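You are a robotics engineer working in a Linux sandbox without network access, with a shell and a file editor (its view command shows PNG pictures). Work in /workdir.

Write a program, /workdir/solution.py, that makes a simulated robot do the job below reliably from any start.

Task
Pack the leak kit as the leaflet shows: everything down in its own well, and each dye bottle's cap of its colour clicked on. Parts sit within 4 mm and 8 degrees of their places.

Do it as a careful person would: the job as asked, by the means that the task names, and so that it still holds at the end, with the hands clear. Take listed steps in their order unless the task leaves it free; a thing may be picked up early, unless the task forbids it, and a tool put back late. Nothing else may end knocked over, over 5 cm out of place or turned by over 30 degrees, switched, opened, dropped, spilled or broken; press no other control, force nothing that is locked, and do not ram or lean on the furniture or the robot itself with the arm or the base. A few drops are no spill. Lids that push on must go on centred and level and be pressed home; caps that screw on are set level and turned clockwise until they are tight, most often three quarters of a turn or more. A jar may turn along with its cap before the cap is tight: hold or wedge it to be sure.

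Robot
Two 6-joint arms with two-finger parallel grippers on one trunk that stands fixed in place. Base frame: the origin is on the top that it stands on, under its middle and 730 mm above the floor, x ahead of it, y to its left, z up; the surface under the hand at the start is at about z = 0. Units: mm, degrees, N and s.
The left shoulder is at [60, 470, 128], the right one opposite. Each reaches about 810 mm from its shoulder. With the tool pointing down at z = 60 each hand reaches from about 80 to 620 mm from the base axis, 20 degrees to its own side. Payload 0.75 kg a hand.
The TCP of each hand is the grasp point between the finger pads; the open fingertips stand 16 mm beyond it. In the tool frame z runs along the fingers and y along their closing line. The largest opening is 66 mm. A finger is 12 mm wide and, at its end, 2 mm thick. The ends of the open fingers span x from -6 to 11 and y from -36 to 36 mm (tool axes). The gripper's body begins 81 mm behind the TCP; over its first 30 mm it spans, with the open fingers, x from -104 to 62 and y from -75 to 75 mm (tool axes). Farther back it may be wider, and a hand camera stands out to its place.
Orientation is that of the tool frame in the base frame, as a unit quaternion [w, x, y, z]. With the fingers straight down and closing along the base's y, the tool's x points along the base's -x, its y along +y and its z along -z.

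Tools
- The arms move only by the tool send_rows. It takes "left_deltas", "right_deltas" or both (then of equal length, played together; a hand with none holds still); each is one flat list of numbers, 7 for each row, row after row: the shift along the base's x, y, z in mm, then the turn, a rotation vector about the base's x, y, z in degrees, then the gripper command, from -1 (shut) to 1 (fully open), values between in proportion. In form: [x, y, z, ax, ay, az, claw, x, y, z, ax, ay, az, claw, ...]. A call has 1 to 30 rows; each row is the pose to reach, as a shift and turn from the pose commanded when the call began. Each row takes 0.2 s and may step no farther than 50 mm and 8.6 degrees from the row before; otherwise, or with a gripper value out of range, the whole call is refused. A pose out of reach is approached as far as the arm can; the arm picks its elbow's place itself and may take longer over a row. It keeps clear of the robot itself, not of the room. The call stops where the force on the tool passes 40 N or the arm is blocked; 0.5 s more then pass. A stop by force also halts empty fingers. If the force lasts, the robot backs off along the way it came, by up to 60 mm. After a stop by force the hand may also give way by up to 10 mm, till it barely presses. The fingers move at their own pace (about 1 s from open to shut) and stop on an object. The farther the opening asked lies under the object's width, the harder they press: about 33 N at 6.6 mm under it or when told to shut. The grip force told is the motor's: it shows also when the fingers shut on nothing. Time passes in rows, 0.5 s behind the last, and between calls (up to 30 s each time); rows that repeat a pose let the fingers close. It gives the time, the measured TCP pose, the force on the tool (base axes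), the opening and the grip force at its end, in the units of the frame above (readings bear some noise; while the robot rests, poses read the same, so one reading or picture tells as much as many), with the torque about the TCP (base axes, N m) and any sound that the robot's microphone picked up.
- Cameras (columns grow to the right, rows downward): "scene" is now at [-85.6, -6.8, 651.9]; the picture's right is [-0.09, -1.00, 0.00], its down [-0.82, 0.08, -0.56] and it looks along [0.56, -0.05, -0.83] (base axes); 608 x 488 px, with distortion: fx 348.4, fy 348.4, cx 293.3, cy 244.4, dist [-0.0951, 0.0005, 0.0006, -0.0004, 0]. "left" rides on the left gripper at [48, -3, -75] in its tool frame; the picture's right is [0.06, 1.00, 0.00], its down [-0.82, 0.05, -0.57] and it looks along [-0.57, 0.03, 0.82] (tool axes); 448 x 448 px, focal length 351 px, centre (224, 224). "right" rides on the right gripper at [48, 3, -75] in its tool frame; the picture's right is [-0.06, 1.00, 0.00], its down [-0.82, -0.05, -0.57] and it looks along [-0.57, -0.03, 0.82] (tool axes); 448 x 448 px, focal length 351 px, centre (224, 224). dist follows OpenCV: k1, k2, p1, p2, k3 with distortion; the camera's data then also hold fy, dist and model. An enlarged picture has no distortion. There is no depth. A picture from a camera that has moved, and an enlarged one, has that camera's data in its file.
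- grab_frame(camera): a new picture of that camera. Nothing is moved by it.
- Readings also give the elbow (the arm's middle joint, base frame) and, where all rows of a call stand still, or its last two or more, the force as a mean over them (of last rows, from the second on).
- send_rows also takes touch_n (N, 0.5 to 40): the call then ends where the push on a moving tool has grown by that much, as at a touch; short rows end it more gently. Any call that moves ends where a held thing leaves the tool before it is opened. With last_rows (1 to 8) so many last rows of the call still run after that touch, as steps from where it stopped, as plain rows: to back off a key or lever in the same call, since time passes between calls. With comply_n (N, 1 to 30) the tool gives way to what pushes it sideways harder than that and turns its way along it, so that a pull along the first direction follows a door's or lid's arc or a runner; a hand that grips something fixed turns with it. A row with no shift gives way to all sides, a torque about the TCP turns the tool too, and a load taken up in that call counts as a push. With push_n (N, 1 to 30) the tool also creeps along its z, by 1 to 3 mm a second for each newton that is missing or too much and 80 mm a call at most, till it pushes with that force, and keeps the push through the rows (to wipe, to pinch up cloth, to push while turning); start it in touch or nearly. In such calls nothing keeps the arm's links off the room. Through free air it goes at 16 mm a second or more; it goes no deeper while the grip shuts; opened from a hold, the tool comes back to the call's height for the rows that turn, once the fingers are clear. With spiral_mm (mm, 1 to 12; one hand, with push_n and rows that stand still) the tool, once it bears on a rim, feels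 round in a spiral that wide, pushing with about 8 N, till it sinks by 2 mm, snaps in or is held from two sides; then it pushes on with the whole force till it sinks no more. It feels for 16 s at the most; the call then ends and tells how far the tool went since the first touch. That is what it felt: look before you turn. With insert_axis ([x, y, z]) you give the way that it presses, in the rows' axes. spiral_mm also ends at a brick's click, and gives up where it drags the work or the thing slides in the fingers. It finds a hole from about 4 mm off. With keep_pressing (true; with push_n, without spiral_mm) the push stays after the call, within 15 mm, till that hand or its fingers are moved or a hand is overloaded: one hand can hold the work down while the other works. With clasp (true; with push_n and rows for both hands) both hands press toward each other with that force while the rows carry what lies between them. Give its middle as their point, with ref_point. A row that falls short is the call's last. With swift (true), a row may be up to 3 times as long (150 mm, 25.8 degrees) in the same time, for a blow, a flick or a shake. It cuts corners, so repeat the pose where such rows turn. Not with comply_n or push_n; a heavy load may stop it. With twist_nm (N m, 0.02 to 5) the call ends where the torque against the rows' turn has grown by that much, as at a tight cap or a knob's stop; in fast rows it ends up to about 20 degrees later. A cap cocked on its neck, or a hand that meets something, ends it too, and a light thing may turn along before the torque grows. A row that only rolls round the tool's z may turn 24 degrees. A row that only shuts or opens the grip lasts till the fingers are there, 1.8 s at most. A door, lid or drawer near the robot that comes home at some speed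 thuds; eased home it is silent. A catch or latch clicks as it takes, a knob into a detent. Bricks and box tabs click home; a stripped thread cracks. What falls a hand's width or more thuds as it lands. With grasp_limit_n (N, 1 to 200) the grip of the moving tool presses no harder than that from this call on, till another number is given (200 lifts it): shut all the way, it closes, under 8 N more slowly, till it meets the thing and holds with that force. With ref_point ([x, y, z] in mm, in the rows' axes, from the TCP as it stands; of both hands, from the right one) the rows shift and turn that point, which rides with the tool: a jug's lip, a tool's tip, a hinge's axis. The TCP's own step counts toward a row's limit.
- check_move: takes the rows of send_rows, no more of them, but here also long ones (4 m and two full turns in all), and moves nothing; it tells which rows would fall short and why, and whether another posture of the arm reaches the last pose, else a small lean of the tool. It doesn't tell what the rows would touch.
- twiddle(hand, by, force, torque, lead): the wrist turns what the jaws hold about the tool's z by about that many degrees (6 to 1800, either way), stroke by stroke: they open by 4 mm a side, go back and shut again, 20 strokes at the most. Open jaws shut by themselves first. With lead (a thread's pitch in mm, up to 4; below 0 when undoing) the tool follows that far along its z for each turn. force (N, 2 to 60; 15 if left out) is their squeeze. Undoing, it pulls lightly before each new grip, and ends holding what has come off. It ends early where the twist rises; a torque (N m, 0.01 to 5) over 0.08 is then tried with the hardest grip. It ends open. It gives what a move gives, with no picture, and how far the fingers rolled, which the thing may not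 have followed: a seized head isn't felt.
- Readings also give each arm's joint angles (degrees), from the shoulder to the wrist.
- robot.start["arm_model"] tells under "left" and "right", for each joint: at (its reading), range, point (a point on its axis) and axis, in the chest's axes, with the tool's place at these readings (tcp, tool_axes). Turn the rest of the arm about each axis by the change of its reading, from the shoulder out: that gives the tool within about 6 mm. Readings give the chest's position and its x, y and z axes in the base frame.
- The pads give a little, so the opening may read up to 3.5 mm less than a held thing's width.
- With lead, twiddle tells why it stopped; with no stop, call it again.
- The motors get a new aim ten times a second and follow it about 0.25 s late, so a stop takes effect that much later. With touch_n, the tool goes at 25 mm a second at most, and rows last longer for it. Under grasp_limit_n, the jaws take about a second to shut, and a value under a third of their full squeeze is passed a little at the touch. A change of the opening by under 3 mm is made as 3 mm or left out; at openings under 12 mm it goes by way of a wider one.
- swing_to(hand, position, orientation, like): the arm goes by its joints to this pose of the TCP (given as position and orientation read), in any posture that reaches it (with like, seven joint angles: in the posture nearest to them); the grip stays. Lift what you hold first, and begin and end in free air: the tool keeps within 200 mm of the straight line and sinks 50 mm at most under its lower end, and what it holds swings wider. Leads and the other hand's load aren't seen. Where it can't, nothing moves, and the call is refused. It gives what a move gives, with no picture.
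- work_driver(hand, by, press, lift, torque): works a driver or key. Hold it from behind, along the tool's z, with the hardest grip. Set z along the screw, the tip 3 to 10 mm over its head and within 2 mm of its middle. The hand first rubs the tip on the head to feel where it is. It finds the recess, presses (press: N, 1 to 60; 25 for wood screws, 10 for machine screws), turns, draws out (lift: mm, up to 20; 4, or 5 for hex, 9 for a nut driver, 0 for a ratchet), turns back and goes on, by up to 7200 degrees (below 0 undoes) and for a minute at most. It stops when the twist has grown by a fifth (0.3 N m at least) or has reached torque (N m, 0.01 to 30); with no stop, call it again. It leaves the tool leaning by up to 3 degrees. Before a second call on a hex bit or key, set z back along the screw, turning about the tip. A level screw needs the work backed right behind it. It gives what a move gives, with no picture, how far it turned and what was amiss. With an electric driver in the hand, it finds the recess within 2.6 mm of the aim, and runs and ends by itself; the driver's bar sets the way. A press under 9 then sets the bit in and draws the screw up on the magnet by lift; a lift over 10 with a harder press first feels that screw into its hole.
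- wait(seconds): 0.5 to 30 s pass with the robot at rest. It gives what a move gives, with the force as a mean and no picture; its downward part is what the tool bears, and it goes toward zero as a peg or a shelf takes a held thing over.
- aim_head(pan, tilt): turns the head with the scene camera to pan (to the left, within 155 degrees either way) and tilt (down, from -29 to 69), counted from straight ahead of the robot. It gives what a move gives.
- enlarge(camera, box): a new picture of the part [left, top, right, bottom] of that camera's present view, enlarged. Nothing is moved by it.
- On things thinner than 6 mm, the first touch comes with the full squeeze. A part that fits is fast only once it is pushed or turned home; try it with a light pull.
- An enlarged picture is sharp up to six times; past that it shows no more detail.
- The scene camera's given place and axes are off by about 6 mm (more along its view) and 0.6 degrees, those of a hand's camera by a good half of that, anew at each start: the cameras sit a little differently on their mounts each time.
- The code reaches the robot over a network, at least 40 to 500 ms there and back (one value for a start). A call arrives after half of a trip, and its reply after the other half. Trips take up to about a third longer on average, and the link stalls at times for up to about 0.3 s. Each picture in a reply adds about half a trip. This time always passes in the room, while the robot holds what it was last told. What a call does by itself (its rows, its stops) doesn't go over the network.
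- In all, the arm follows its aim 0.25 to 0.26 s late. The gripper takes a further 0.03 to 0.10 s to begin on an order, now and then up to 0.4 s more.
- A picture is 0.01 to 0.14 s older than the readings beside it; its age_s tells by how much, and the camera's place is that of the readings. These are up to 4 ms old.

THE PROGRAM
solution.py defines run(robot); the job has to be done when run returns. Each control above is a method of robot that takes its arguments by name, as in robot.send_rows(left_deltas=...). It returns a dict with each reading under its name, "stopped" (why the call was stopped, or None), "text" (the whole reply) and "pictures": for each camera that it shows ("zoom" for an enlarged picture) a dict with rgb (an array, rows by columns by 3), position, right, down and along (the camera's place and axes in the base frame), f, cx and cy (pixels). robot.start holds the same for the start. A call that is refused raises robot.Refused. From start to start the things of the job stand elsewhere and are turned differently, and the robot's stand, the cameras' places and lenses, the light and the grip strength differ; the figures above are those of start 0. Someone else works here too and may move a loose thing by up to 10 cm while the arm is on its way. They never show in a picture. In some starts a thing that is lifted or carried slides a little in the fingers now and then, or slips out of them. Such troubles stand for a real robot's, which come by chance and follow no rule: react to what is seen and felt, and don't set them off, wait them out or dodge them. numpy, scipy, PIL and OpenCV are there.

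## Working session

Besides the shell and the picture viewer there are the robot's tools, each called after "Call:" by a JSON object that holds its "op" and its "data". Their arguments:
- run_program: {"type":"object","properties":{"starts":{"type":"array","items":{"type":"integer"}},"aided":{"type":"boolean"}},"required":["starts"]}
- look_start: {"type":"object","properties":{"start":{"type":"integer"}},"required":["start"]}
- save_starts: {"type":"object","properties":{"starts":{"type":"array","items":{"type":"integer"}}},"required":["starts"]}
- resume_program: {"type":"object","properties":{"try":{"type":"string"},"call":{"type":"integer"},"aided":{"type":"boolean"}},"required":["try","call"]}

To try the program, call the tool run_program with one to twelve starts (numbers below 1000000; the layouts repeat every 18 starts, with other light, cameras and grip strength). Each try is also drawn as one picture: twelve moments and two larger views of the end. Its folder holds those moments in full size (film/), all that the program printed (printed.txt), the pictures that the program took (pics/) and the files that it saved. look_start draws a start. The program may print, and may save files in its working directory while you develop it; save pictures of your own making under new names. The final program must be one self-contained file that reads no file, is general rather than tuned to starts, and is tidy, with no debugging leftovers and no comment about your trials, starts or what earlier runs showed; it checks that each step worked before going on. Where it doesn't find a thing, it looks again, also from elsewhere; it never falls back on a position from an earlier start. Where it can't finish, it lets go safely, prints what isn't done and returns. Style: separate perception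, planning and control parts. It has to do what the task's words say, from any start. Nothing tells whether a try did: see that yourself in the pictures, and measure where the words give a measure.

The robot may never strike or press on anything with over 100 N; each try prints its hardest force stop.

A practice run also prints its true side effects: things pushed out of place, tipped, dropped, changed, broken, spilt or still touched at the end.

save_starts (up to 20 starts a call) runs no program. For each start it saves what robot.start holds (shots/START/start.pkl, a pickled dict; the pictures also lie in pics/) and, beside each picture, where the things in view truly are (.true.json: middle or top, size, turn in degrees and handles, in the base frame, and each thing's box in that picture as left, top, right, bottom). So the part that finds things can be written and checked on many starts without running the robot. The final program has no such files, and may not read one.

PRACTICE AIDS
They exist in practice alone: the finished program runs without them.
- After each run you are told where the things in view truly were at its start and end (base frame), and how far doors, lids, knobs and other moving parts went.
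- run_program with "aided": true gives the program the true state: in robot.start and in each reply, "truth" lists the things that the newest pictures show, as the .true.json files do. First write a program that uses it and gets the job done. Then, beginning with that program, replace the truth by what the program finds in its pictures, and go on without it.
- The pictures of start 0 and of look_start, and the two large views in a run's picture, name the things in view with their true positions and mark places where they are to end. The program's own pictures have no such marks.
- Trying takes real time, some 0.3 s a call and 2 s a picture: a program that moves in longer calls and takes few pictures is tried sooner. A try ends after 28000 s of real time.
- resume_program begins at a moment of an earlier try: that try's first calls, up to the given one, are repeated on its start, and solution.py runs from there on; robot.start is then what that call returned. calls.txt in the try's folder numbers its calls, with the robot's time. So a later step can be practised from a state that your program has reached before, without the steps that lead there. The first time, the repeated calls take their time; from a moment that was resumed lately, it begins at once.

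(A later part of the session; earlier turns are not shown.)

View /workdir/runs/013_start10/film.png

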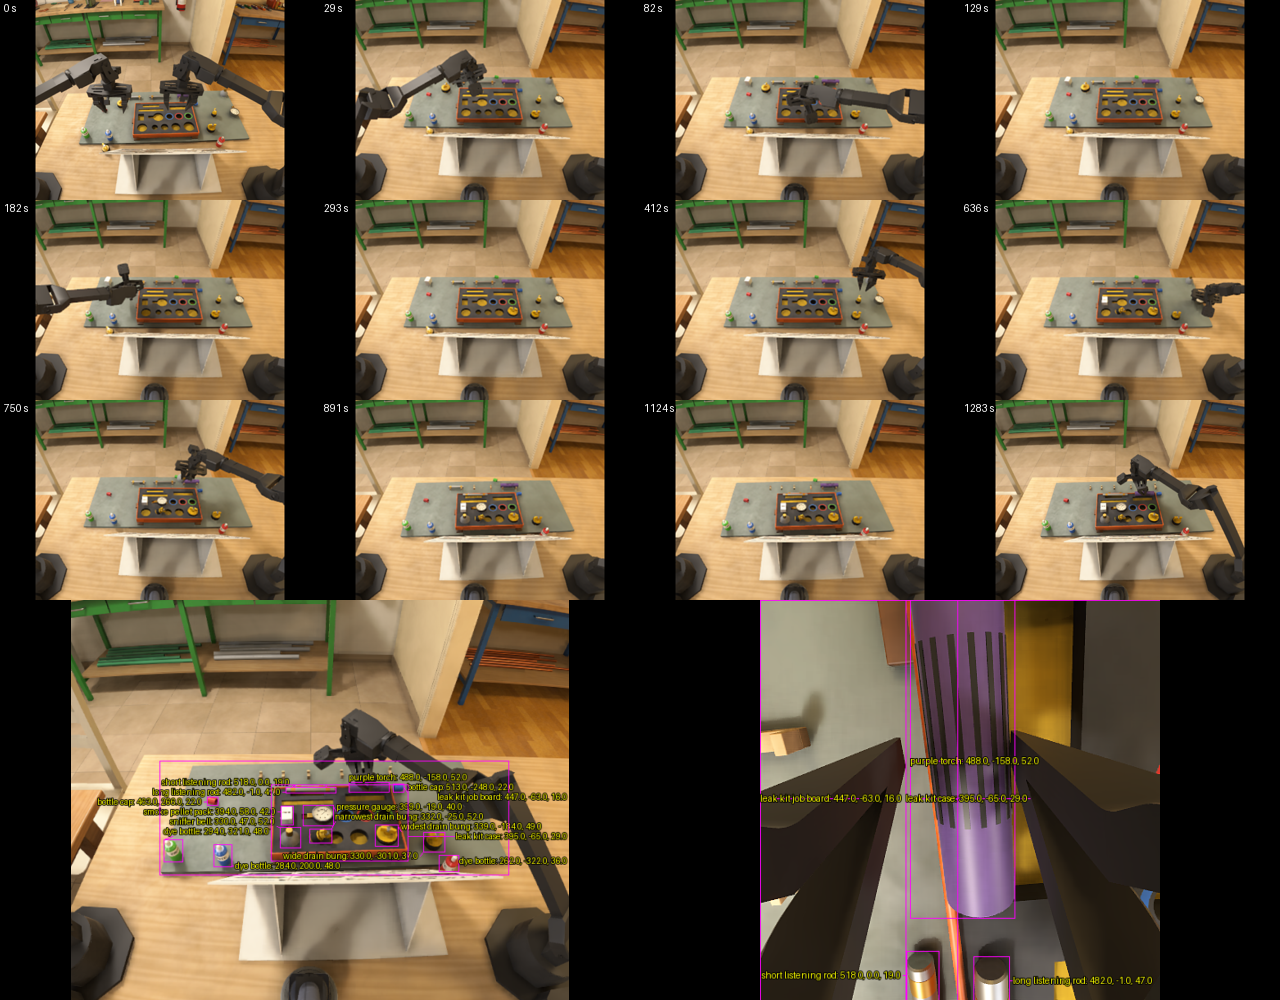

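```bash
cd /workdir; wc -l src/*.py dev/*.py; cat build.sh; ls runs
```

```text
    93 src/a_geom.py
   238 src/b_solids.py
   272 src/c_kit.py
   210 src/d_vision.py
   229 src/d_wsearch.py
   102 src/e_kin.py
   228 src/f_plan.py
   146 src/g_arm.py
   234 src/h_hand.py
    99 src/i_job.py
    40 dev/armfit.py
    34 dev/ba.py
   113 dev/base.py
    19 dev/caseba.py
    26 dev/caseba2.py
    33 dev/casefit.py
    15 dev/clear0.py
    10 dev/env.py
    25 dev/fake.py
    73 dev/hooks.py
    23 dev/lagfit.py
    11 dev/mont.py
    11 dev/p1.py
    37 dev/p2.py
    94 dev/p3.py
    24 dev/p4.py
     3 dev/scenedata.py
    49 dev/shapefit.py
    26 dev/shapes.py
     3 dev/show.py
    11 dev/t_cal.py
    44 dev/t_plan.py
    30 dev/t_scene.py
    24 dev/t_tones.py
     6 dev/truth.py
    20 dev/v.py
     4 dev/x1.py
  2659 total
#!/bin/bash
# build.sh            -> clean solution.py ;  build.sh WATCHDOG_S [extra.py] -> dev build with hooks
cd /workdir; cat src/*.py > solution.py
if [ -n "$1" ]; then cat dev/hooks.py >> solution.py; echo "_WATCH=$1" >> solution.py; [ -n "$2" ] && cat "$2" >> solution.py; fi
python3 -c "import runpy; runpy.run_path('/workdir/solution.py')" && echo built $(wc -l < solution.py)
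002_start1
003_start0
004_start0
005_start0
006_start0
007_start0
007_start18
007_start36
008_start0
008_start18
008_start36
009_start0
009_start18
010_start1
010_start2
010_start3
010_start4
010_start5
010_start6
010_start7
010_start8
010_start9
011_start13
011_start14
011_start4
012_start7
013_start10
013_start7
```

```bash
cd /workdir; cat src/a_geom.py src/b_solids.py src/c_kit.py
```

```text
import cv2
import numpy as np
from scipy.sparse.csgraph import dijkstra
from scipy.spatial.transform import Rotation

# ======================================================================================
# Geometry: poses are 4 x 4 matrices, lengths mm, angles degrees
# ======================================================================================

X, Y, Z = np.eye(3)
DOWN = np.diag([-1., 1, -1])


def rot(vector):
    return Rotation.from_rotvec(np.radians(np.asarray(vector, float))).as_matrix()


def about(axis, degrees):
    """Rotation matrices round one of the three axes, for an array of angles."""
    a = np.radians(degrees)
    i, j = (axis + 1) % 3, (axis + 2) % 3
    out = np.zeros(np.shape(a) + (3, 3))
    out[..., axis, axis] = 1
    out[..., i, i] = out[..., j, j] = np.cos(a)
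    out[..., j, i], out[..., i, j] = np.sin(a), -np.sin(a)
    return out


def rotvec(matrix):
    return np.degrees(Rotation.from_matrix(matrix[..., :3, :3]).as_rotvec())


def pose(position=(0, 0, 0), turn=np.eye(3)):
    position, turn = np.asarray(position, float), np.asarray(turn, float)
    out = np.zeros(np.broadcast_shapes(position.shape[:-1], turn.shape[:-2]) + (4, 4))
    out[..., :3, :3], out[..., :3, 3], out[..., 3, 3] = turn, position, 1
    return out


def inverse(T):
    back = np.swapaxes(T[..., :3, :3], -1, -2)
    return pose(-(back @ T[..., :3, 3:])[..., 0], back)


def apply(T, points):
    return np.asarray(points, float) @ np.swapaxes(T[..., :3, :3], -1, -2) + T[..., None, :3, 3]


def shifted(T, shift):
    return pose(T[..., :3, 3] + shift, T[..., :3, :3])


def turned(T, turn, about):
    """T turned about a point that is given in the same frame as T."""
    return pose(about + turn @ (T[:3, 3] - about), turn @ T[:3, :3])


def spin(axis, degrees):
    return pose(turn=about(axis, degrees))


def twist(six):
    return pose(six[:3], rot(six[3:]))


def difference(A, B):
    """The shift and the turn (rotation vector) from pose B to pose A."""
    return np.concatenate([A[..., :3, 3] - B[..., :3, 3], rotvec(A @ inverse(B))], -1)


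def grid(xs, ys):
    return np.stack(np.meshgrid(xs, ys), -1).astype(float)


def unit(v):
    return v / (np.linalg.norm(v, axis=-1, keepdims=True) + 1e-12)


def wrap(angle, period=360):
    return (angle + period / 2) % period - period / 2


def angle_between(a, b):
    return np.degrees(np.arccos(np.clip((unit(a) * unit(b)).sum(-1), -1, 1)))


def swing(a, b):
    """The least rotation that takes direction a to direction b."""
    return rot(unit(np.cross(a, b)) * angle_between(a, b))


def heading(v):
    return np.degrees(np.arctan2(v[1], v[0]))


# ======================================================================================
# Shapes: convex solids that can be hit by rays and that know their edges
# ======================================================================================

PAINTS = {
    'yellow': (200, 155, 35), 'floor': (185, 145, 38), 'rubber': (38, 33, 26), 'steel': (150, 141, 122),
    'brass': (165, 120, 42), 'white': (215, 203, 178), 'grey': (135, 131, 122), 'purple': (105, 72, 116),
    'zinc': (88, 84, 68), 'dial': (238, 230, 198), 'orange': (175, 80, 32), 'foam': (87, 82, 76),
    'wall': (36, 32, 25), 'mat': (145, 145, 122), 'table': (218, 176, 116), 'wood': (160, 125, 78),
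    'stop': (100, 62, 34), 'card': (170, 160, 136), 'finger': (42, 38, 32), 'unknown': (177, 148, 106),
    'carton': (185, 172, 146),
    'red': (185, 52, 40), 'red ring': (205, 90, 77), 'red bore': (55, 7, 4),
    'green': (70, 132, 40), 'green ring': (119, 195, 84), 'green bore': (15, 45, 6),
    'blue': (62, 96, 148), 'blue ring': (85, 122, 178), 'blue bore': (12, 24, 48)}
PAINT = {name: k for k, name in enumerate(PAINTS)}


def outline(corners, spacing):
    """Points along a closed polygon, with the direction of its sides."""
    points, ways = [], []
    for a, b in zip(corners, np.roll(corners, -1, 0)):
        n = max(2, int(np.linalg.norm(b - a) / spacing))
        points.append(a + (b - a) * (np.arange(n)[:, None] + .5) / n)
        ways.append(np.tile(unit(b - a), (n, 1)))
    return np.vstack(points), np.vstack(ways)


def circle(radius, z, spacing, centre=(0, 0)):
    a = np.linspace(0, 2 * np.pi, max(16, int(2 * np.pi * radius / spacing)), endpoint=False)
    points = np.c_[centre[0] + radius * np.cos(a), centre[1] + radius * np.sin(a), np.full(len(a), z)]
    return points, np.c_[-np.sin(a), np.cos(a), 0 * a]


def joined(curves):
    return tuple(np.vstack(column) for column in zip(*curves))


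class Convex:
    """A convex solid: the space behind all of its planes."""

    def set_planes(self, normals, offsets, place, paint):
        self.place, self.paint = place, PAINT[paint]
        self.normals = (normals @ place[:3, :3].T).astype(np.float32)
        self.offsets = (offsets + self.normals @ place[:3, 3]).astype(np.float32)

    def placed(self, curve):
        return apply(self.place, curve[0]), curve[1] @ self.place[:3, :3].T

    def hit(self, origin, rays):
        """How far each ray goes till it enters the solid (inf if it misses), and the paint met there."""
        rate = self.normals @ rays.T.astype(np.float32)
        rate[np.abs(rate) < 1e-9] = 1e-9
        t = (self.offsets - self.normals @ origin.astype(np.float32))[:, None] / rate
        enter, leave = np.where(rate < 0, t, -np.inf).max(0), np.where(rate > 0, t, np.inf).min(0)
        return np.where((enter < leave) & (enter > 0), enter, np.inf), self.paint

    def edges(self, eye):
        return self.creases

    def distance(self, points):
        """How far the points lie outside, never more than they truly do."""
        return (self.normals @ points.T - self.offsets[:, None]).max(0)


class Prism(Convex):
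    """A solid between two convex polygons with corresponding corners."""

    def __init__(self, lower, upper, paint, place=np.eye(4), spacing=2.5):
        lower, upper = np.array(lower, float), np.array(upper, float)
        sides = [np.array([lower[k - 1], lower[k], upper[k], upper[k - 1]]) for k in range(len(lower))]
        faces, middle = [lower, upper] + sides, np.vstack([lower, upper]).mean(0)
        normals = np.array([unit(np.cross(f - f.mean(0), np.roll(f, -1, 0) - f.mean(0)).sum(0)) for f in faces])
        centres = np.array([f.mean(0) for f in faces])
        normals *= np.sign(((centres - middle) * normals).sum(1))[:, None]
        self.set_planes(normals, (normals * centres).sum(1), place, paint)
        uprights = [[part[:len(part) // 2] for part in outline(np.array(ends), spacing)] for ends in zip(lower, upper)]
        self.creases = self.placed(joined([outline(lower, spacing), outline(upper, spacing)] + uprights))


def block(xs, ys, zs, paint, place=np.eye(4), spacing=2.5):
    ring = [(xs[0], ys[0]), (xs[1], ys[0]), (xs[1], ys[1]), (xs[0], ys[1])]
    return Prism([(*c, zs[0]) for c in ring], [(*c, zs[1]) for c in ring], paint, place, spacing)


class Cone(Convex):
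    """A cylinder or cut-off cone round the z axis of its place."""

    def __init__(self, r0, z0, r1, z1, paint, place=np.eye(4), spacing=2.):
        self.r0, self.z0, self.z1, self.slope = r0, z0, z1, (r1 - r0) / (z1 - z0)
        a = np.linspace(0, 2 * np.pi, 24, endpoint=False)
        normals = np.vstack([np.c_[np.cos(a), np.sin(a), np.full(24, -self.slope)], -Z, Z])
        self.set_planes(normals, np.r_[np.full(24, r0 - self.slope * z0), -z0, z1], place, paint)
        self.creases = self.placed(joined([circle(r0, z0, spacing), circle(r1, z1, spacing)]))
        n = max(1, int((z1 - z0) / spacing))
        self.levels = z0 + (z1 - z0) * (np.arange(n) + .5) / n

    def edges(self, eye):
        """The two rims, and the two lines where the side turns away from the eye."""
        eye = (eye - self.place[:3, 3]) @ self.place[:3, :3]
        cosine = (self.r0 + self.slope * (eye[2] - self.z0)) / (np.hypot(*eye[:2]) + 1e-9)
        if abs(cosine) >= 1:
            return self.creases
        curves, r = [self.creases], self.r0 + self.slope * (self.levels - self.z0)
        for a in np.arctan2(eye[1], eye[0]) + np.array([-1, 1]) * np.arccos(cosine):
            way = unit(np.array([self.slope * np.cos(a), self.slope * np.sin(a), 1]))
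            curves.append(self.placed((np.c_[r * np.cos(a), r * np.sin(a), self.levels], np.tile(way, (len(r), 1)))))
        return joined(curves)

    def distance(self, points):
        x, y, z = ((points - self.place[:3, 3]) @ self.place[:3, :3]).T
        side = np.hypot(x, y) - self.r0 - self.slope * (np.clip(z, self.z0, self.z1) - self.z0)
        side, end = side / np.hypot(1, self.slope * (side > 0)), np.maximum(self.z0 - z, z - self.z1)
        return np.hypot(np.maximum(side, 0), np.maximum(end, 0)) + np.minimum(np.maximum(side, end), 0)


class Cup(Cone):
    """A cylinder that is open at the end z1, with a floor at the given level."""

    def __init__(self, radius, z0, z1, paint, bore, level, floor, place=np.eye(4)):
        super().__init__(radius, z0, radius, z1, paint, place)
        self.bore, self.level, self.floor = bore, level, PAINT[floor]
        self.creases = joined([self.creases] + [self.placed(circle(bore, z, 2.)) for z in (z1, level)])

    def hit(self, origin, rays):
        t, paint = super().hit(origin, rays)
        origin, rays = (origin - self.place[:3, 3]) @ self.place[:3, :3], rays @ self.place[:3, :3]
        mouth, bottom = ((z - origin[2]) / np.minimum(rays[:, 2], -1e-9) for z in (self.z1, self.level))
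        enters, lands = (np.linalg.norm(origin[:2] + s[:, None] * rays[:, :2], axis=1) < self.bore for s in (mouth, bottom))
        enters &= mouth > 0
        return np.where(enters, np.where(lands, bottom, (mouth + bottom) / 2), t), np.where(enters & lands, self.floor, paint)


def lathe(profile, place=np.eye(4), spacing=2.):
    """A turned shape from (radius, height, paint) corners; the paint is that of the stretch below a corner."""
    return [Cone(a[0], a[1], b[0], b[1], b[2], place, spacing) for a, b in zip(profile, profile[1:]) if b[1] > a[1]]


class Well:
    """A round (size: radius) or square-cornered (size: half sides) cut in the foam."""

    def __init__(self, x, y, size, depth, ring=None):
        self.centre, self.size, self.depth, self.ring = np.array([x, y], float), np.array(size, float), depth, ring

    def holds(self, xy):
        if self.size.ndim:
            return (np.abs(xy - self.centre) < self.size).all(-1)
        return np.linalg.norm(xy - self.centre, axis=-1) < self.size

    def rim(self, z, spacing=3.):
        if not self.size.ndim:
            return circle(self.size, z, spacing, self.centre)
        corners = self.centre + self.size * np.array([(-1, -1), (1, -1), (1, 1), (-1, 1)])
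        return outline(np.c_[corners, np.full(4, z)], spacing)


class Foam:
    """The foam of the case, its top at z = 0, with its wells and the coloured rings round some of them."""

    def __init__(self, half, wells, ring):
        self.half, self.wells, self.ring = np.array(half), wells, ring
        curves = [well.rim(z) for well in wells for z in (0, -well.depth)]
        curves += [circle(r, 0, 3., well.centre) for well in wells if well.ring for r in ring]
        self.creases = joined(curves + [Well(0, 0, half, 0).rim(0, 6.)])

    def edges(self, eye):
        return self.creases

    def distance(self, points):
        return np.maximum(points[:, 2], (np.abs(points[:, :2]) - self.half).max(1))

    def hit(self, origin, rays):
        fall = np.minimum(rays[:, 2], -1e-9)

        def meet(z):
            t = (z - origin[2]) / fall
            return t, origin[:2] + t[:, None] * rays[:, :2]

        t, top = meet(0)
        met = (np.abs(top) < self.half).all(1) & (t > 0)
        level, paint = t.copy(), np.full(len(rays), PAINT['foam'])
        for depth in {well.depth for well in self.wells}:
            group = [well for well in self.wells if well.depth == depth]
            deep, low = meet(-depth)
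            opening = np.any([well.holds(top) for well in group], 0)
            paint[opening] = PAINT['wall']
            share = np.zeros(len(rays))
            inside = opening.copy()
            for s in np.linspace(0, 1, 7)[1:]:
                inside[inside] = np.any([well.holds((top + s * (low - top))[inside]) for well in group], 0)
                share[inside] = s
            paint[inside] = PAINT['floor']
            t[opening] += (share * (deep - level))[opening]
        for well in self.wells:
            if well.ring:
                r = np.linalg.norm(top - well.centre, axis=1)
                paint[(r > self.ring[0]) & (r < self.ring[1])] = PAINT[well.ring + ' ring']
        return np.where(met, t, np.inf), paint


class Shape:
    """Solids that move as one."""

    def __init__(self, solids):
        self.solids = solids
        points = np.vstack([solid.creases[0] for solid in solids])
        self.low, self.high = points.min(0), points.max(0)
        self.middle = (self.low + self.high) / 2
        self.corners = np.array(np.meshgrid(*zip(self.low, self.high))).reshape(3, -1).T
        self.reach = np.linalg.norm(points - self.middle, axis=1).max() + 1

    def edges(self, eye):
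        return joined([solid.edges(eye) for solid in self.solids])

    def distance(self, points, enough):
        """How far the points lie outside; beyond enough it is only known that they do."""
        gap = np.maximum(self.low - points, points - self.high).max(1)
        near = np.flatnonzero(gap < enough)
        if len(near):
            gap[near] = np.min([solid.distance(points[near]) for solid in self.solids], 0)
        return gap


def cast(bodies, origin, rays):
    """For each ray the distance to the first of the (shape, pose) bodies that it meets, the paint, and which body."""
    depth = np.full(len(rays), np.inf)
    paint, which = np.full(len(rays), PAINT['unknown']), np.full(len(rays), -1)
    for k, (shape, T) in enumerate(bodies):
        start, ways = (origin - T[:3, 3]) @ T[:3, :3], rays @ T[:3, :3]
        to_middle = shape.middle - start
        near = np.flatnonzero(to_middle @ to_middle - (ways @ to_middle) ** 2 < shape.reach ** 2)
        for solid in shape.solids if len(near) else ():
            t, met = solid.hit(start, ways[near])
            first = t < depth[near]
            index = near[first]
            depth[index], paint[index], which[index] = t[first], met[first] if np.ndim(met) else met, k
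    return depth, paint, which


# ======================================================================================
# The kit: the gripper, the case with its wells, the parts and the ways to hold them
# ======================================================================================

class Gripper:
    """The gripper's build, in the tool frame."""

    FULL_OPENING = 66.
    TIP = np.array([2.5, 0, 15.5])
    SECTIONS = np.array([  # a finger at a level z: from x to x, and its inner and outer face beyond half the opening
        [15.5, -3, 8.5, 0, 2], [9, -5, 10.3, .6, 5], [1, -8, 12.3, 1.3, 9], [-9, -12, 15, 2.2, 13.5],
        [-20, -16, 18, 3.2, 18.5], [-32, -20, 22, 4.3, 24], [-46, -26, 28, 5.5, 29], [-62, -23, 25, 6, 30]])
    BALLS = np.array(  # rail, cameras, motor and wrist as (x, y, z, radius with a margin)
        [[x, y, z, 8] for x in (-18, 20) for y in np.linspace(-72, 72, 7) for z in (-81, -97)]
        + [[52, 0, -84, 18], [-12, 0, -118, 32], [0, 0, -160, 44], [0, 0, -200, 48]]
        + [[x, y, z, 20] for x, z in ((-76, -122), (-100, -113)) for y in (-9, 9)], float)

    @classmethod
    def fingers(cls, opening):
        """Points on the fingers' edges, for one opening or an array of them."""
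        z, x0, x1, inner, outer = cls.SECTIONS.T
        one = np.vstack([np.c_[x, y, z] for x in (x0, x1) for y in (inner, outer)] + [np.c_[(x0 + x1) / 2, outer, z]])
        one = one + np.multiply.outer(np.asarray(opening) / 2, Y)[..., None, :]
        return np.concatenate([one, one * (1, -1, 1)], -2)

    @classmethod
    def shape(cls, opening):
        """What the fingers may hide from a camera."""
        def ring(section, side):
            z, x0, x1, inner, outer = section + [.7, -1.2, 1.2, -.4, 1.5]
            return [(x, side * (opening / 2 + y), z) for x, y in ((x0, inner), (x1, inner), (x1, outer), (x0, outer))]
        levels = cls.SECTIONS[[0, 5, 6, 7]]
        return Shape([Prism(ring(a, side), ring(b, side), 'finger', spacing=30)
                      for side in (1, -1) for a, b in zip(levels, levels[1:])])


FOAM_TOP, MAT_TOP = 42., 12.
MAT_SPAN = np.array([[-128., -420], [232, 420]])
WELLS = {
    'widest bung': Well(-61.5, -117, 27, 16), 'wide bung': Well(-61.5, -51, 22, 16), 'narrow bung': Well(-61.5, 5, 18, 16),
    'narrowest bung': Well(-61.5, 53, 14.5, 16), 'bell': Well(-61.5, 115, 24, 14),
    'green bottle': Well(3.5, -125, 15, 20, 'green'), 'red bottle': Well(3.5, -75, 15, 20, 'red'),
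    'blue bottle': Well(3.5, -25, 15, 20, 'blue'), 'gauge': Well(3.5, 33, 27, 13), 'stem': Well(3.5, 65.4, (8.4, 20), 13),
    'pack': Well(3.5, 123, (22, 15), 15.6), 'torch': Well(63.5, -85, (13.1, 53.6), 10.7),
    'long rod': Well(50.5, 70, (8.1, 67.3), 5.7), 'short rod': Well(80.5, 70, (8.1, 45.3), 5.7)}
CRADLE_X, CRADLE_TOP, CRADLES = 172, 7, {'torch': (-140, 39, 12), 'long rod': (15, 49.5, 7), 'short rod': (170, 33, 7)}
FOAM = Foam((98.3, 155), list(WELLS.values()), (17.05, 21.25))


def case_shape():
    """The case, from the middle of its foam's top."""
    (a, b), wall, heights = FOAM.half, 3.9, (MAT_TOP - FOAM_TOP, 3.9)
    sides = [((a, a + wall), (-b - wall, b + wall)), ((-a, a), (b, b + wall))]
    return Shape([FOAM] + [block(xs, ys, heights, 'orange', spin(2, turn), 6) for xs, ys in sides for turn in (0, 180)])


def fixture_shapes():
    """The mat, the table, the stops round the case and the cradles of the rods and the torch, in the case's frame."""
    floor, mat = pose(-FOAM_TOP * Z), pose((MAT_TOP - FOAM_TOP) * Z)
    stops = [((102.5, 112), (126, 156)), ((102.5, 112), (-156, -126)), ((-15, 15), (159, 169))]
    shapes = [Shape([block(*MAT_SPAN.T, (0, MAT_TOP), 'mat', floor, 8)]),
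              Shape([block((-900, MAT_SPAN[1, 0]), (-900, 900), (-30, 0), 'table', floor, 200)]),
              Shape([block(xs, ys, (0, 9), 'stop', mat @ spin(2, turn)) for xs, ys in stops for turn in (0, 180)])]
    for y, span, r in CRADLES.values():
        pieces = [((-r - 4.5, r + 4.5), (0, CRADLE_TOP))] + [((x, x + 4), (CRADLE_TOP, r + 10)) for x in (r + .5, -r - 4.5)]
        shapes.append(Shape([block(xs, (-4, 4), zs, 'wood', mat @ pose([CRADLE_X, y + end, 0]))
                             for xs, zs in pieces for end in (-span, span)]))
    return shapes


def leaflet_shape():
    """The leaflet on its stand, from the middle of the stand's underside; it faces along x."""
    board = block((-4, 0), (-210, 210), (0, 300), 'white', pose([96, 0, 5]) @ spin(1, -30), 8)
    struts = [Prism(*[[(-84, y + d, 4), (90, y + d, 4), (-29, y + d, 213)] for d in (-2, 2)], 'card', spacing=8)
              for y in (-126, 126)]
    return Shape([block((-96.5, 96.5), (-210, 210), (0, 4), 'card', spacing=8), board] + struts)


class Grasps:
    """Ways to hold a part: the tool's poses in the part's frame, the widths between the fingers, and their costs."""

    def __init__(self, poses, widths, costs):
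        self.poses, self.widths, self.costs = poses, widths, costs
        self.openings, self.releases = (np.minimum(widths + spare, Gripper.FULL_OPENING) for spare in (11, 8))

    def __getitem__(self, index):
        return Grasps(self.poses[index], self.widths[index], self.costs[index])


def pinch(spot, width, azimuths, pitches, bites, cost=0., frame=np.eye(3)):
    """Grasps that close on a spot of a part: along the y axis of a frame turned by each azimuth round its z, the
    tool coming down that z and then pitched round the closing line; bite is how far the tips pass the spot."""
    azimuth, pitch, bite = (a.ravel() for a in np.meshgrid(azimuths, pitches, bites))
    poses = pose(spot, frame @ about(2, azimuth) @ about(1, pitch) @ DOWN) @ pose(np.outer(bite, Z) - Gripper.TIP)
    return poses, np.full(len(bite), float(width)), cost + .5 * (max(bites) - bite)


class Part:
    """A loose part, built round the z axis of its frame.

    rests: its poses on a level ground, the usual one first, and so many of them steady; spins: the turns that change
    nothing about it; seat: its pose when packed, in the frame of the case or (a cap) of its bottle; depth: how far it
    goes in there; drop: how far above its seat it may be let go; squeeze: the grip's force.
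    """

    def __init__(self, name, solids, rests, spins, pinches, seat, depth, drop, squeeze, steady=1, usual=1, homes=(),
                 drab=False, bottle=None):
        self.name, self.shape, self.spins, self.pose = name, Shape(solids), spins, None
        self.seat, self.depth, self.drop, self.squeeze, self.bottle = seat, depth, drop, squeeze, bottle
        rims = np.vstack([solid.creases[0] for solid in solids])
        self.skin = rims[np.unique(np.round(rims / 7), axis=0, return_index=True)[1]]
        self.middle = self.shape.middle * Z
        self.foot, self.snug = np.zeros(3), name == 'gauge' or name == 'pack' or len(homes) > 0
        self.rests = [pose(turn=turn) @ pose(-self.middle) for turn in rests]
        self.rests = [shifted(rest, -apply(rest, rims)[:, 2].min() * Z) for rest in self.rests]
        self.steady, self.usual, self.homes, self.drab, self.packed = self.rests[:steady], usual, homes, drab, False
        self.grasps = self.fitting(Grasps(*(np.concatenate(column) for column in zip(*pinches))))

    def fitting(self, grasps):
        touching = apply(grasps.poses, Gripper.fingers(grasps.widths + 1))
        return grasps[self.shape.distance(touching.reshape(-1, 3), 1).reshape(len(touching), -1).min(1) > 0]

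    def skewed_grasps(self):
        """The grasps, and the same turned a little about the fingertips."""
        skews = np.array([(x, 0, z) for x in pitches(20) for z in pitches(24, 12)], float)
        tip = pose(Gripper.TIP - 4 * Z)
        poses = self.grasps.poses[:, None] @ tip @ pose(turn=rot(skews)) @ inverse(tip)
        sizes = np.linalg.norm(skews, axis=1)
        widths = (self.grasps.widths[:, None] + 11 * np.sin(np.radians(sizes))) / np.cos(np.radians(sizes))
        grasps = Grasps(poses.reshape(-1, 4, 4), widths.ravel(), (self.grasps.costs[:, None] + sizes / 5).ravel())
        return self.fitting(grasps[grasps.widths < Gripper.FULL_OPENING - 6])

    @property
    def round(self):
        return len(self.spins) > 2

    def headings(self, rest, step):
        """The turns about the vertical that make a difference to the part when it rests so."""
        upright = abs(rest[2, 2]) > .99
        return np.arange(0, 360 / len(self.spins) - 1 if upright else 360, step)

    def centre(self):
        return apply(self.pose, [self.middle])[0]

    def nearest(self, T, like):
        """Of the poses that come to the same as T, the one nearest to another pose."""
        if self.round:
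            return pose(T[:3, 3], swing(like[:3, 2], T[:3, 2]) @ like[:3, :3])
        return max(T @ self.spins, key=lambda same: np.trace(same[:3, :3].T @ like[:3, :3]))


UPRIGHT, LYING = np.eye(3), about(1, 90)
ROUND, HALF_TURN, NO_TURN = (spin(2, np.arange(0, 360, step)) for step in (15, 180, 360))
HALF_CIRCLE, CIRCLE = np.arange(0, 180, 15), np.arange(0, 360, 15)


def pitches(most, step=10):
    return np.arange(-most, most + 1, step)


def seat_in(name, turn=np.eye(3), offset=(0, 0, 0)):
    well = WELLS[name]
    return pose(np.r_[well.centre, -well.depth] + offset, turn), well.depth


def bung(name, radius, wing):
    plate = radius - 1.4
    solids = lathe([(plate, 0, ''), (plate, 2.8, 'yellow'), (radius, 4.8, 'rubber'), (radius, 20.4, 'rubber'),
                    (plate, 22.4, 'rubber'), (plate, 24.8, 'yellow'), (8.45, 24.8, ''), (8.45, 40, 'yellow'),
                    (4.8, 40, ''), (4.8, 50, 'steel')]) + [block((-wing, wing), (-3.4, 3.4), (32.5, 46.2), 'yellow')]
    pinches = [pinch(35 * Z, 16.9, [0], pitches(130), [7]),
               pinch(18 * Z, 2 * radius, HALF_CIRCLE, pitches(120, 15), [4], 2.5)]
    rests = [UPRIGHT] + [LYING @ about(2, roll) for roll in (0, 45, 90, 135)]
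    return Part(name, solids, rests, HALF_TURN, pinches, *seat_in(name, about(2, 90)), 7, 30)


def bell():
    solids = lathe([(20, 0, ''), (23, 5, 'grey'), (23, 19.3, 'grey'), (9.2, 34, 'grey'), (7.95, 34, ''), (7.95, 52, 'brass')])
    pinches = [pinch(44 * Z, 15.9, [0], pitches(130), [7]), pinch(16 * Z, 46, [0], pitches(120), [4], 4)]
    return Part('bell', solids, [UPRIGHT, LYING, about(1, 122)], ROUND, pinches, *seat_in('bell'), 6, 25, drab=True)


def gauge():
    level = pose(10 * Z, LYING)
    solids = lathe([(22, 0, ''), (22, 4, 'zinc'), (24.85, 4, ''), (24.85, 20, 'zinc')]) + [
        Cup(25.6, 20, 25, 'zinc', 23.05, 21, 'dial'), block((20, 38), (-6.6, 6.6), (3.4, 16.6), 'brass'),
        Cone(6, 38, 6, 50, 'brass', level)]
    pinches = [pinch(19.5 * Z, 51.2, np.r_[pitches(45, 15), 180 + pitches(45, 15)], pitches(120), [5.5])]
    rests = [UPRIGHT, about(0, 90), about(0, -90), about(1, -90), about(0, 180)]
    return Part('gauge', solids, rests, NO_TURN, pinches, *seat_in('gauge', about(2, 90)), 6, 30, drab=True)


def pack():
    pinches = [pinch(27 * Z, 28, [90], pitches(130), [9]), pinch(27 * Z, 42, [0], pitches(130), [9], .5)]
    solids = [block((-13.85, 13.85), (-20.7, 20.7), zs, paint) for zs, paint in (((0, 35.9), 'carton'), ((35.9, 36), 'white'))]
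    return Part('pack', solids, [UPRIGHT, LYING, about(0, 90)], HALF_TURN, pinches, *seat_in('pack', about(2, 90)), 6, 7, drab=True)


def stick(name, profile, squeeze):
    """A rod or the torch."""
    radius, half = max(p[0] for p in profile), profile[-1][1]
    pinches = [pinch(off * Z, 2 * radius, [0], np.r_[90 + pitches(70), -90 + pitches(70)], [4, 7], abs(off) / 8)
               for off in half * np.array([-.4, -.2, 0, .2, .4])]
    along, cradle = about(0, -90), (CRADLE_X, CRADLES[name][0], MAT_TOP - FOAM_TOP + CRADLE_TOP + radius)
    return Part(name, lathe(profile), [LYING], ROUND, pinches, *seat_in(name, along, radius * Z), 9, squeeze,
                homes=[pose(cradle, along)])


def rod(name, half):
    ends = [-half, -.715 * half - 5.85, -.715 * half + 5.85, .715 * half - 5.85, .715 * half + 5.85, half]
    return stick(name, [(7.05, z, 'steel' if k % 2 else 'brass') for k, z in enumerate(ends)], 30)


def bottle(colour):
    solids = lathe([(12.7, 0, ''), (14.1, 1.3, colour), (14.1, 26, colour), (14.1, 45.5, 'white'), (14.1, 50.3, colour),
                    (8.45, 56.3, colour), (4.9, 56.3, ''), (4.9, 69.4, 'white'), (2.35, 72, 'white')])
    pinches = [pinch(40 * Z, 28.2, [0], pitches(140), [9])]
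    return Part(colour + ' bottle', solids, [UPRIGHT, LYING], ROUND, pinches, *seat_in(colour + ' bottle'), 6, 15, usual=2)


def cap(colour, its_bottle):
    solids = lathe([(9.7, 2, ''), (9.7, 21.5, colour), (7.2, 24, colour)]) + [
        Cup(9.7, -2, 0, colour, 6, -1.9, colour + ' bore', spin(0, 180))]
    pinches = [pinch(13 * Z, 19.4, [0], pitches(170), [4, 6.5]), pinch(12 * Z, 24, [0], [0], [4, 6.5], 2, about(0, 90)),
               pinch(12 * Z, 24, [0], [0], [4, 6.5], 2, about(0, -90))]
    return Part(colour + ' cap', solids, [LYING, UPRIGHT, about(0, 180)], ROUND, pinches, pose(56.3 * Z), 15.7, 0, 30, steady=2, bottle=its_bottle)


def kit():
    """The parts, grouped by the steps of the leaflet."""
    bottles = {colour: bottle(colour) for colour in ('blue', 'red', 'green')}
    torch = stick('torch', [(10.7, -52, ''), (11.95, -50.7, 'purple'), (11.95, 50.7, 'purple'), (10.7, 52, 'purple')], 25)
    return [[bung('widest bung', 26, 18.4), bung('wide bung', 21, 18.4), bung('narrow bung', 17, 18.4),
             bung('narrowest bung', 13.5, 14.7)], [pack(), gauge(), bell()], [rod('long rod', 66), rod('short rod', 44), torch],
            list(bottles.values()), [cap(colour, b) for colour, b in bottles.items()]]


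class World:
    """Where everything is believed to be."""

    def __init__(self):
        self.steps = kit()
        self.parts = [part for step in self.steps for part in step]
        self.case_shape, self.fixtures, self.leaflet_shape = case_shape(), fixture_shapes(), leaflet_shape()
        self.case = self.leaflet = None

    def bodies(self, *left_out):
        """The shapes with their poses."""
        fixed = [(shape, self.case) for shape in [self.case_shape] + self.fixtures] + [(self.leaflet_shape, self.leaflet)]
        return [(shape, T) for shape, T in fixed + [(part.shape, part.pose) for part in self.parts]
                if T is not None and not any(shape is other for other in left_out)]

    def level(self, xy):
        """The height of the foam, the mat or the table at these places."""
        local = (np.asarray(xy) - self.case[:2, 3]) @ self.case[:2, :2]
        on_mat = ((local > MAT_SPAN[0]) & (local < MAT_SPAN[1])).all(-1)
        return np.where((np.abs(local) < FOAM.half + 4).all(-1), FOAM_TOP, MAT_TOP * on_mat)

    def seat(self, part):
        return (part.bottle.pose if part.bottle else self.case) @ part.seat

    def missing(self):
        return [part for part in self.parts if part.pose is None]

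    def ground(self, everywhere):
        """A fine grid of the places where a part may be: round the case, or also in it and far off."""
        local = grid(range(-330 if everywhere else -230, 234, 4), range(-560, 561, 4)).reshape(-1, 2)
        places = apply(self.case, np.insert(local[everywhere | (np.abs(local) > FOAM.half + 10).any(1)], 2, 0, 1))
        places[:, 2] = self.level(places[:, :2])
        return places[(np.abs(apply(inverse(self.leaflet), places)[:, :2]) > self.leaflet_shape.high[:2] + 3).any(1)]
```

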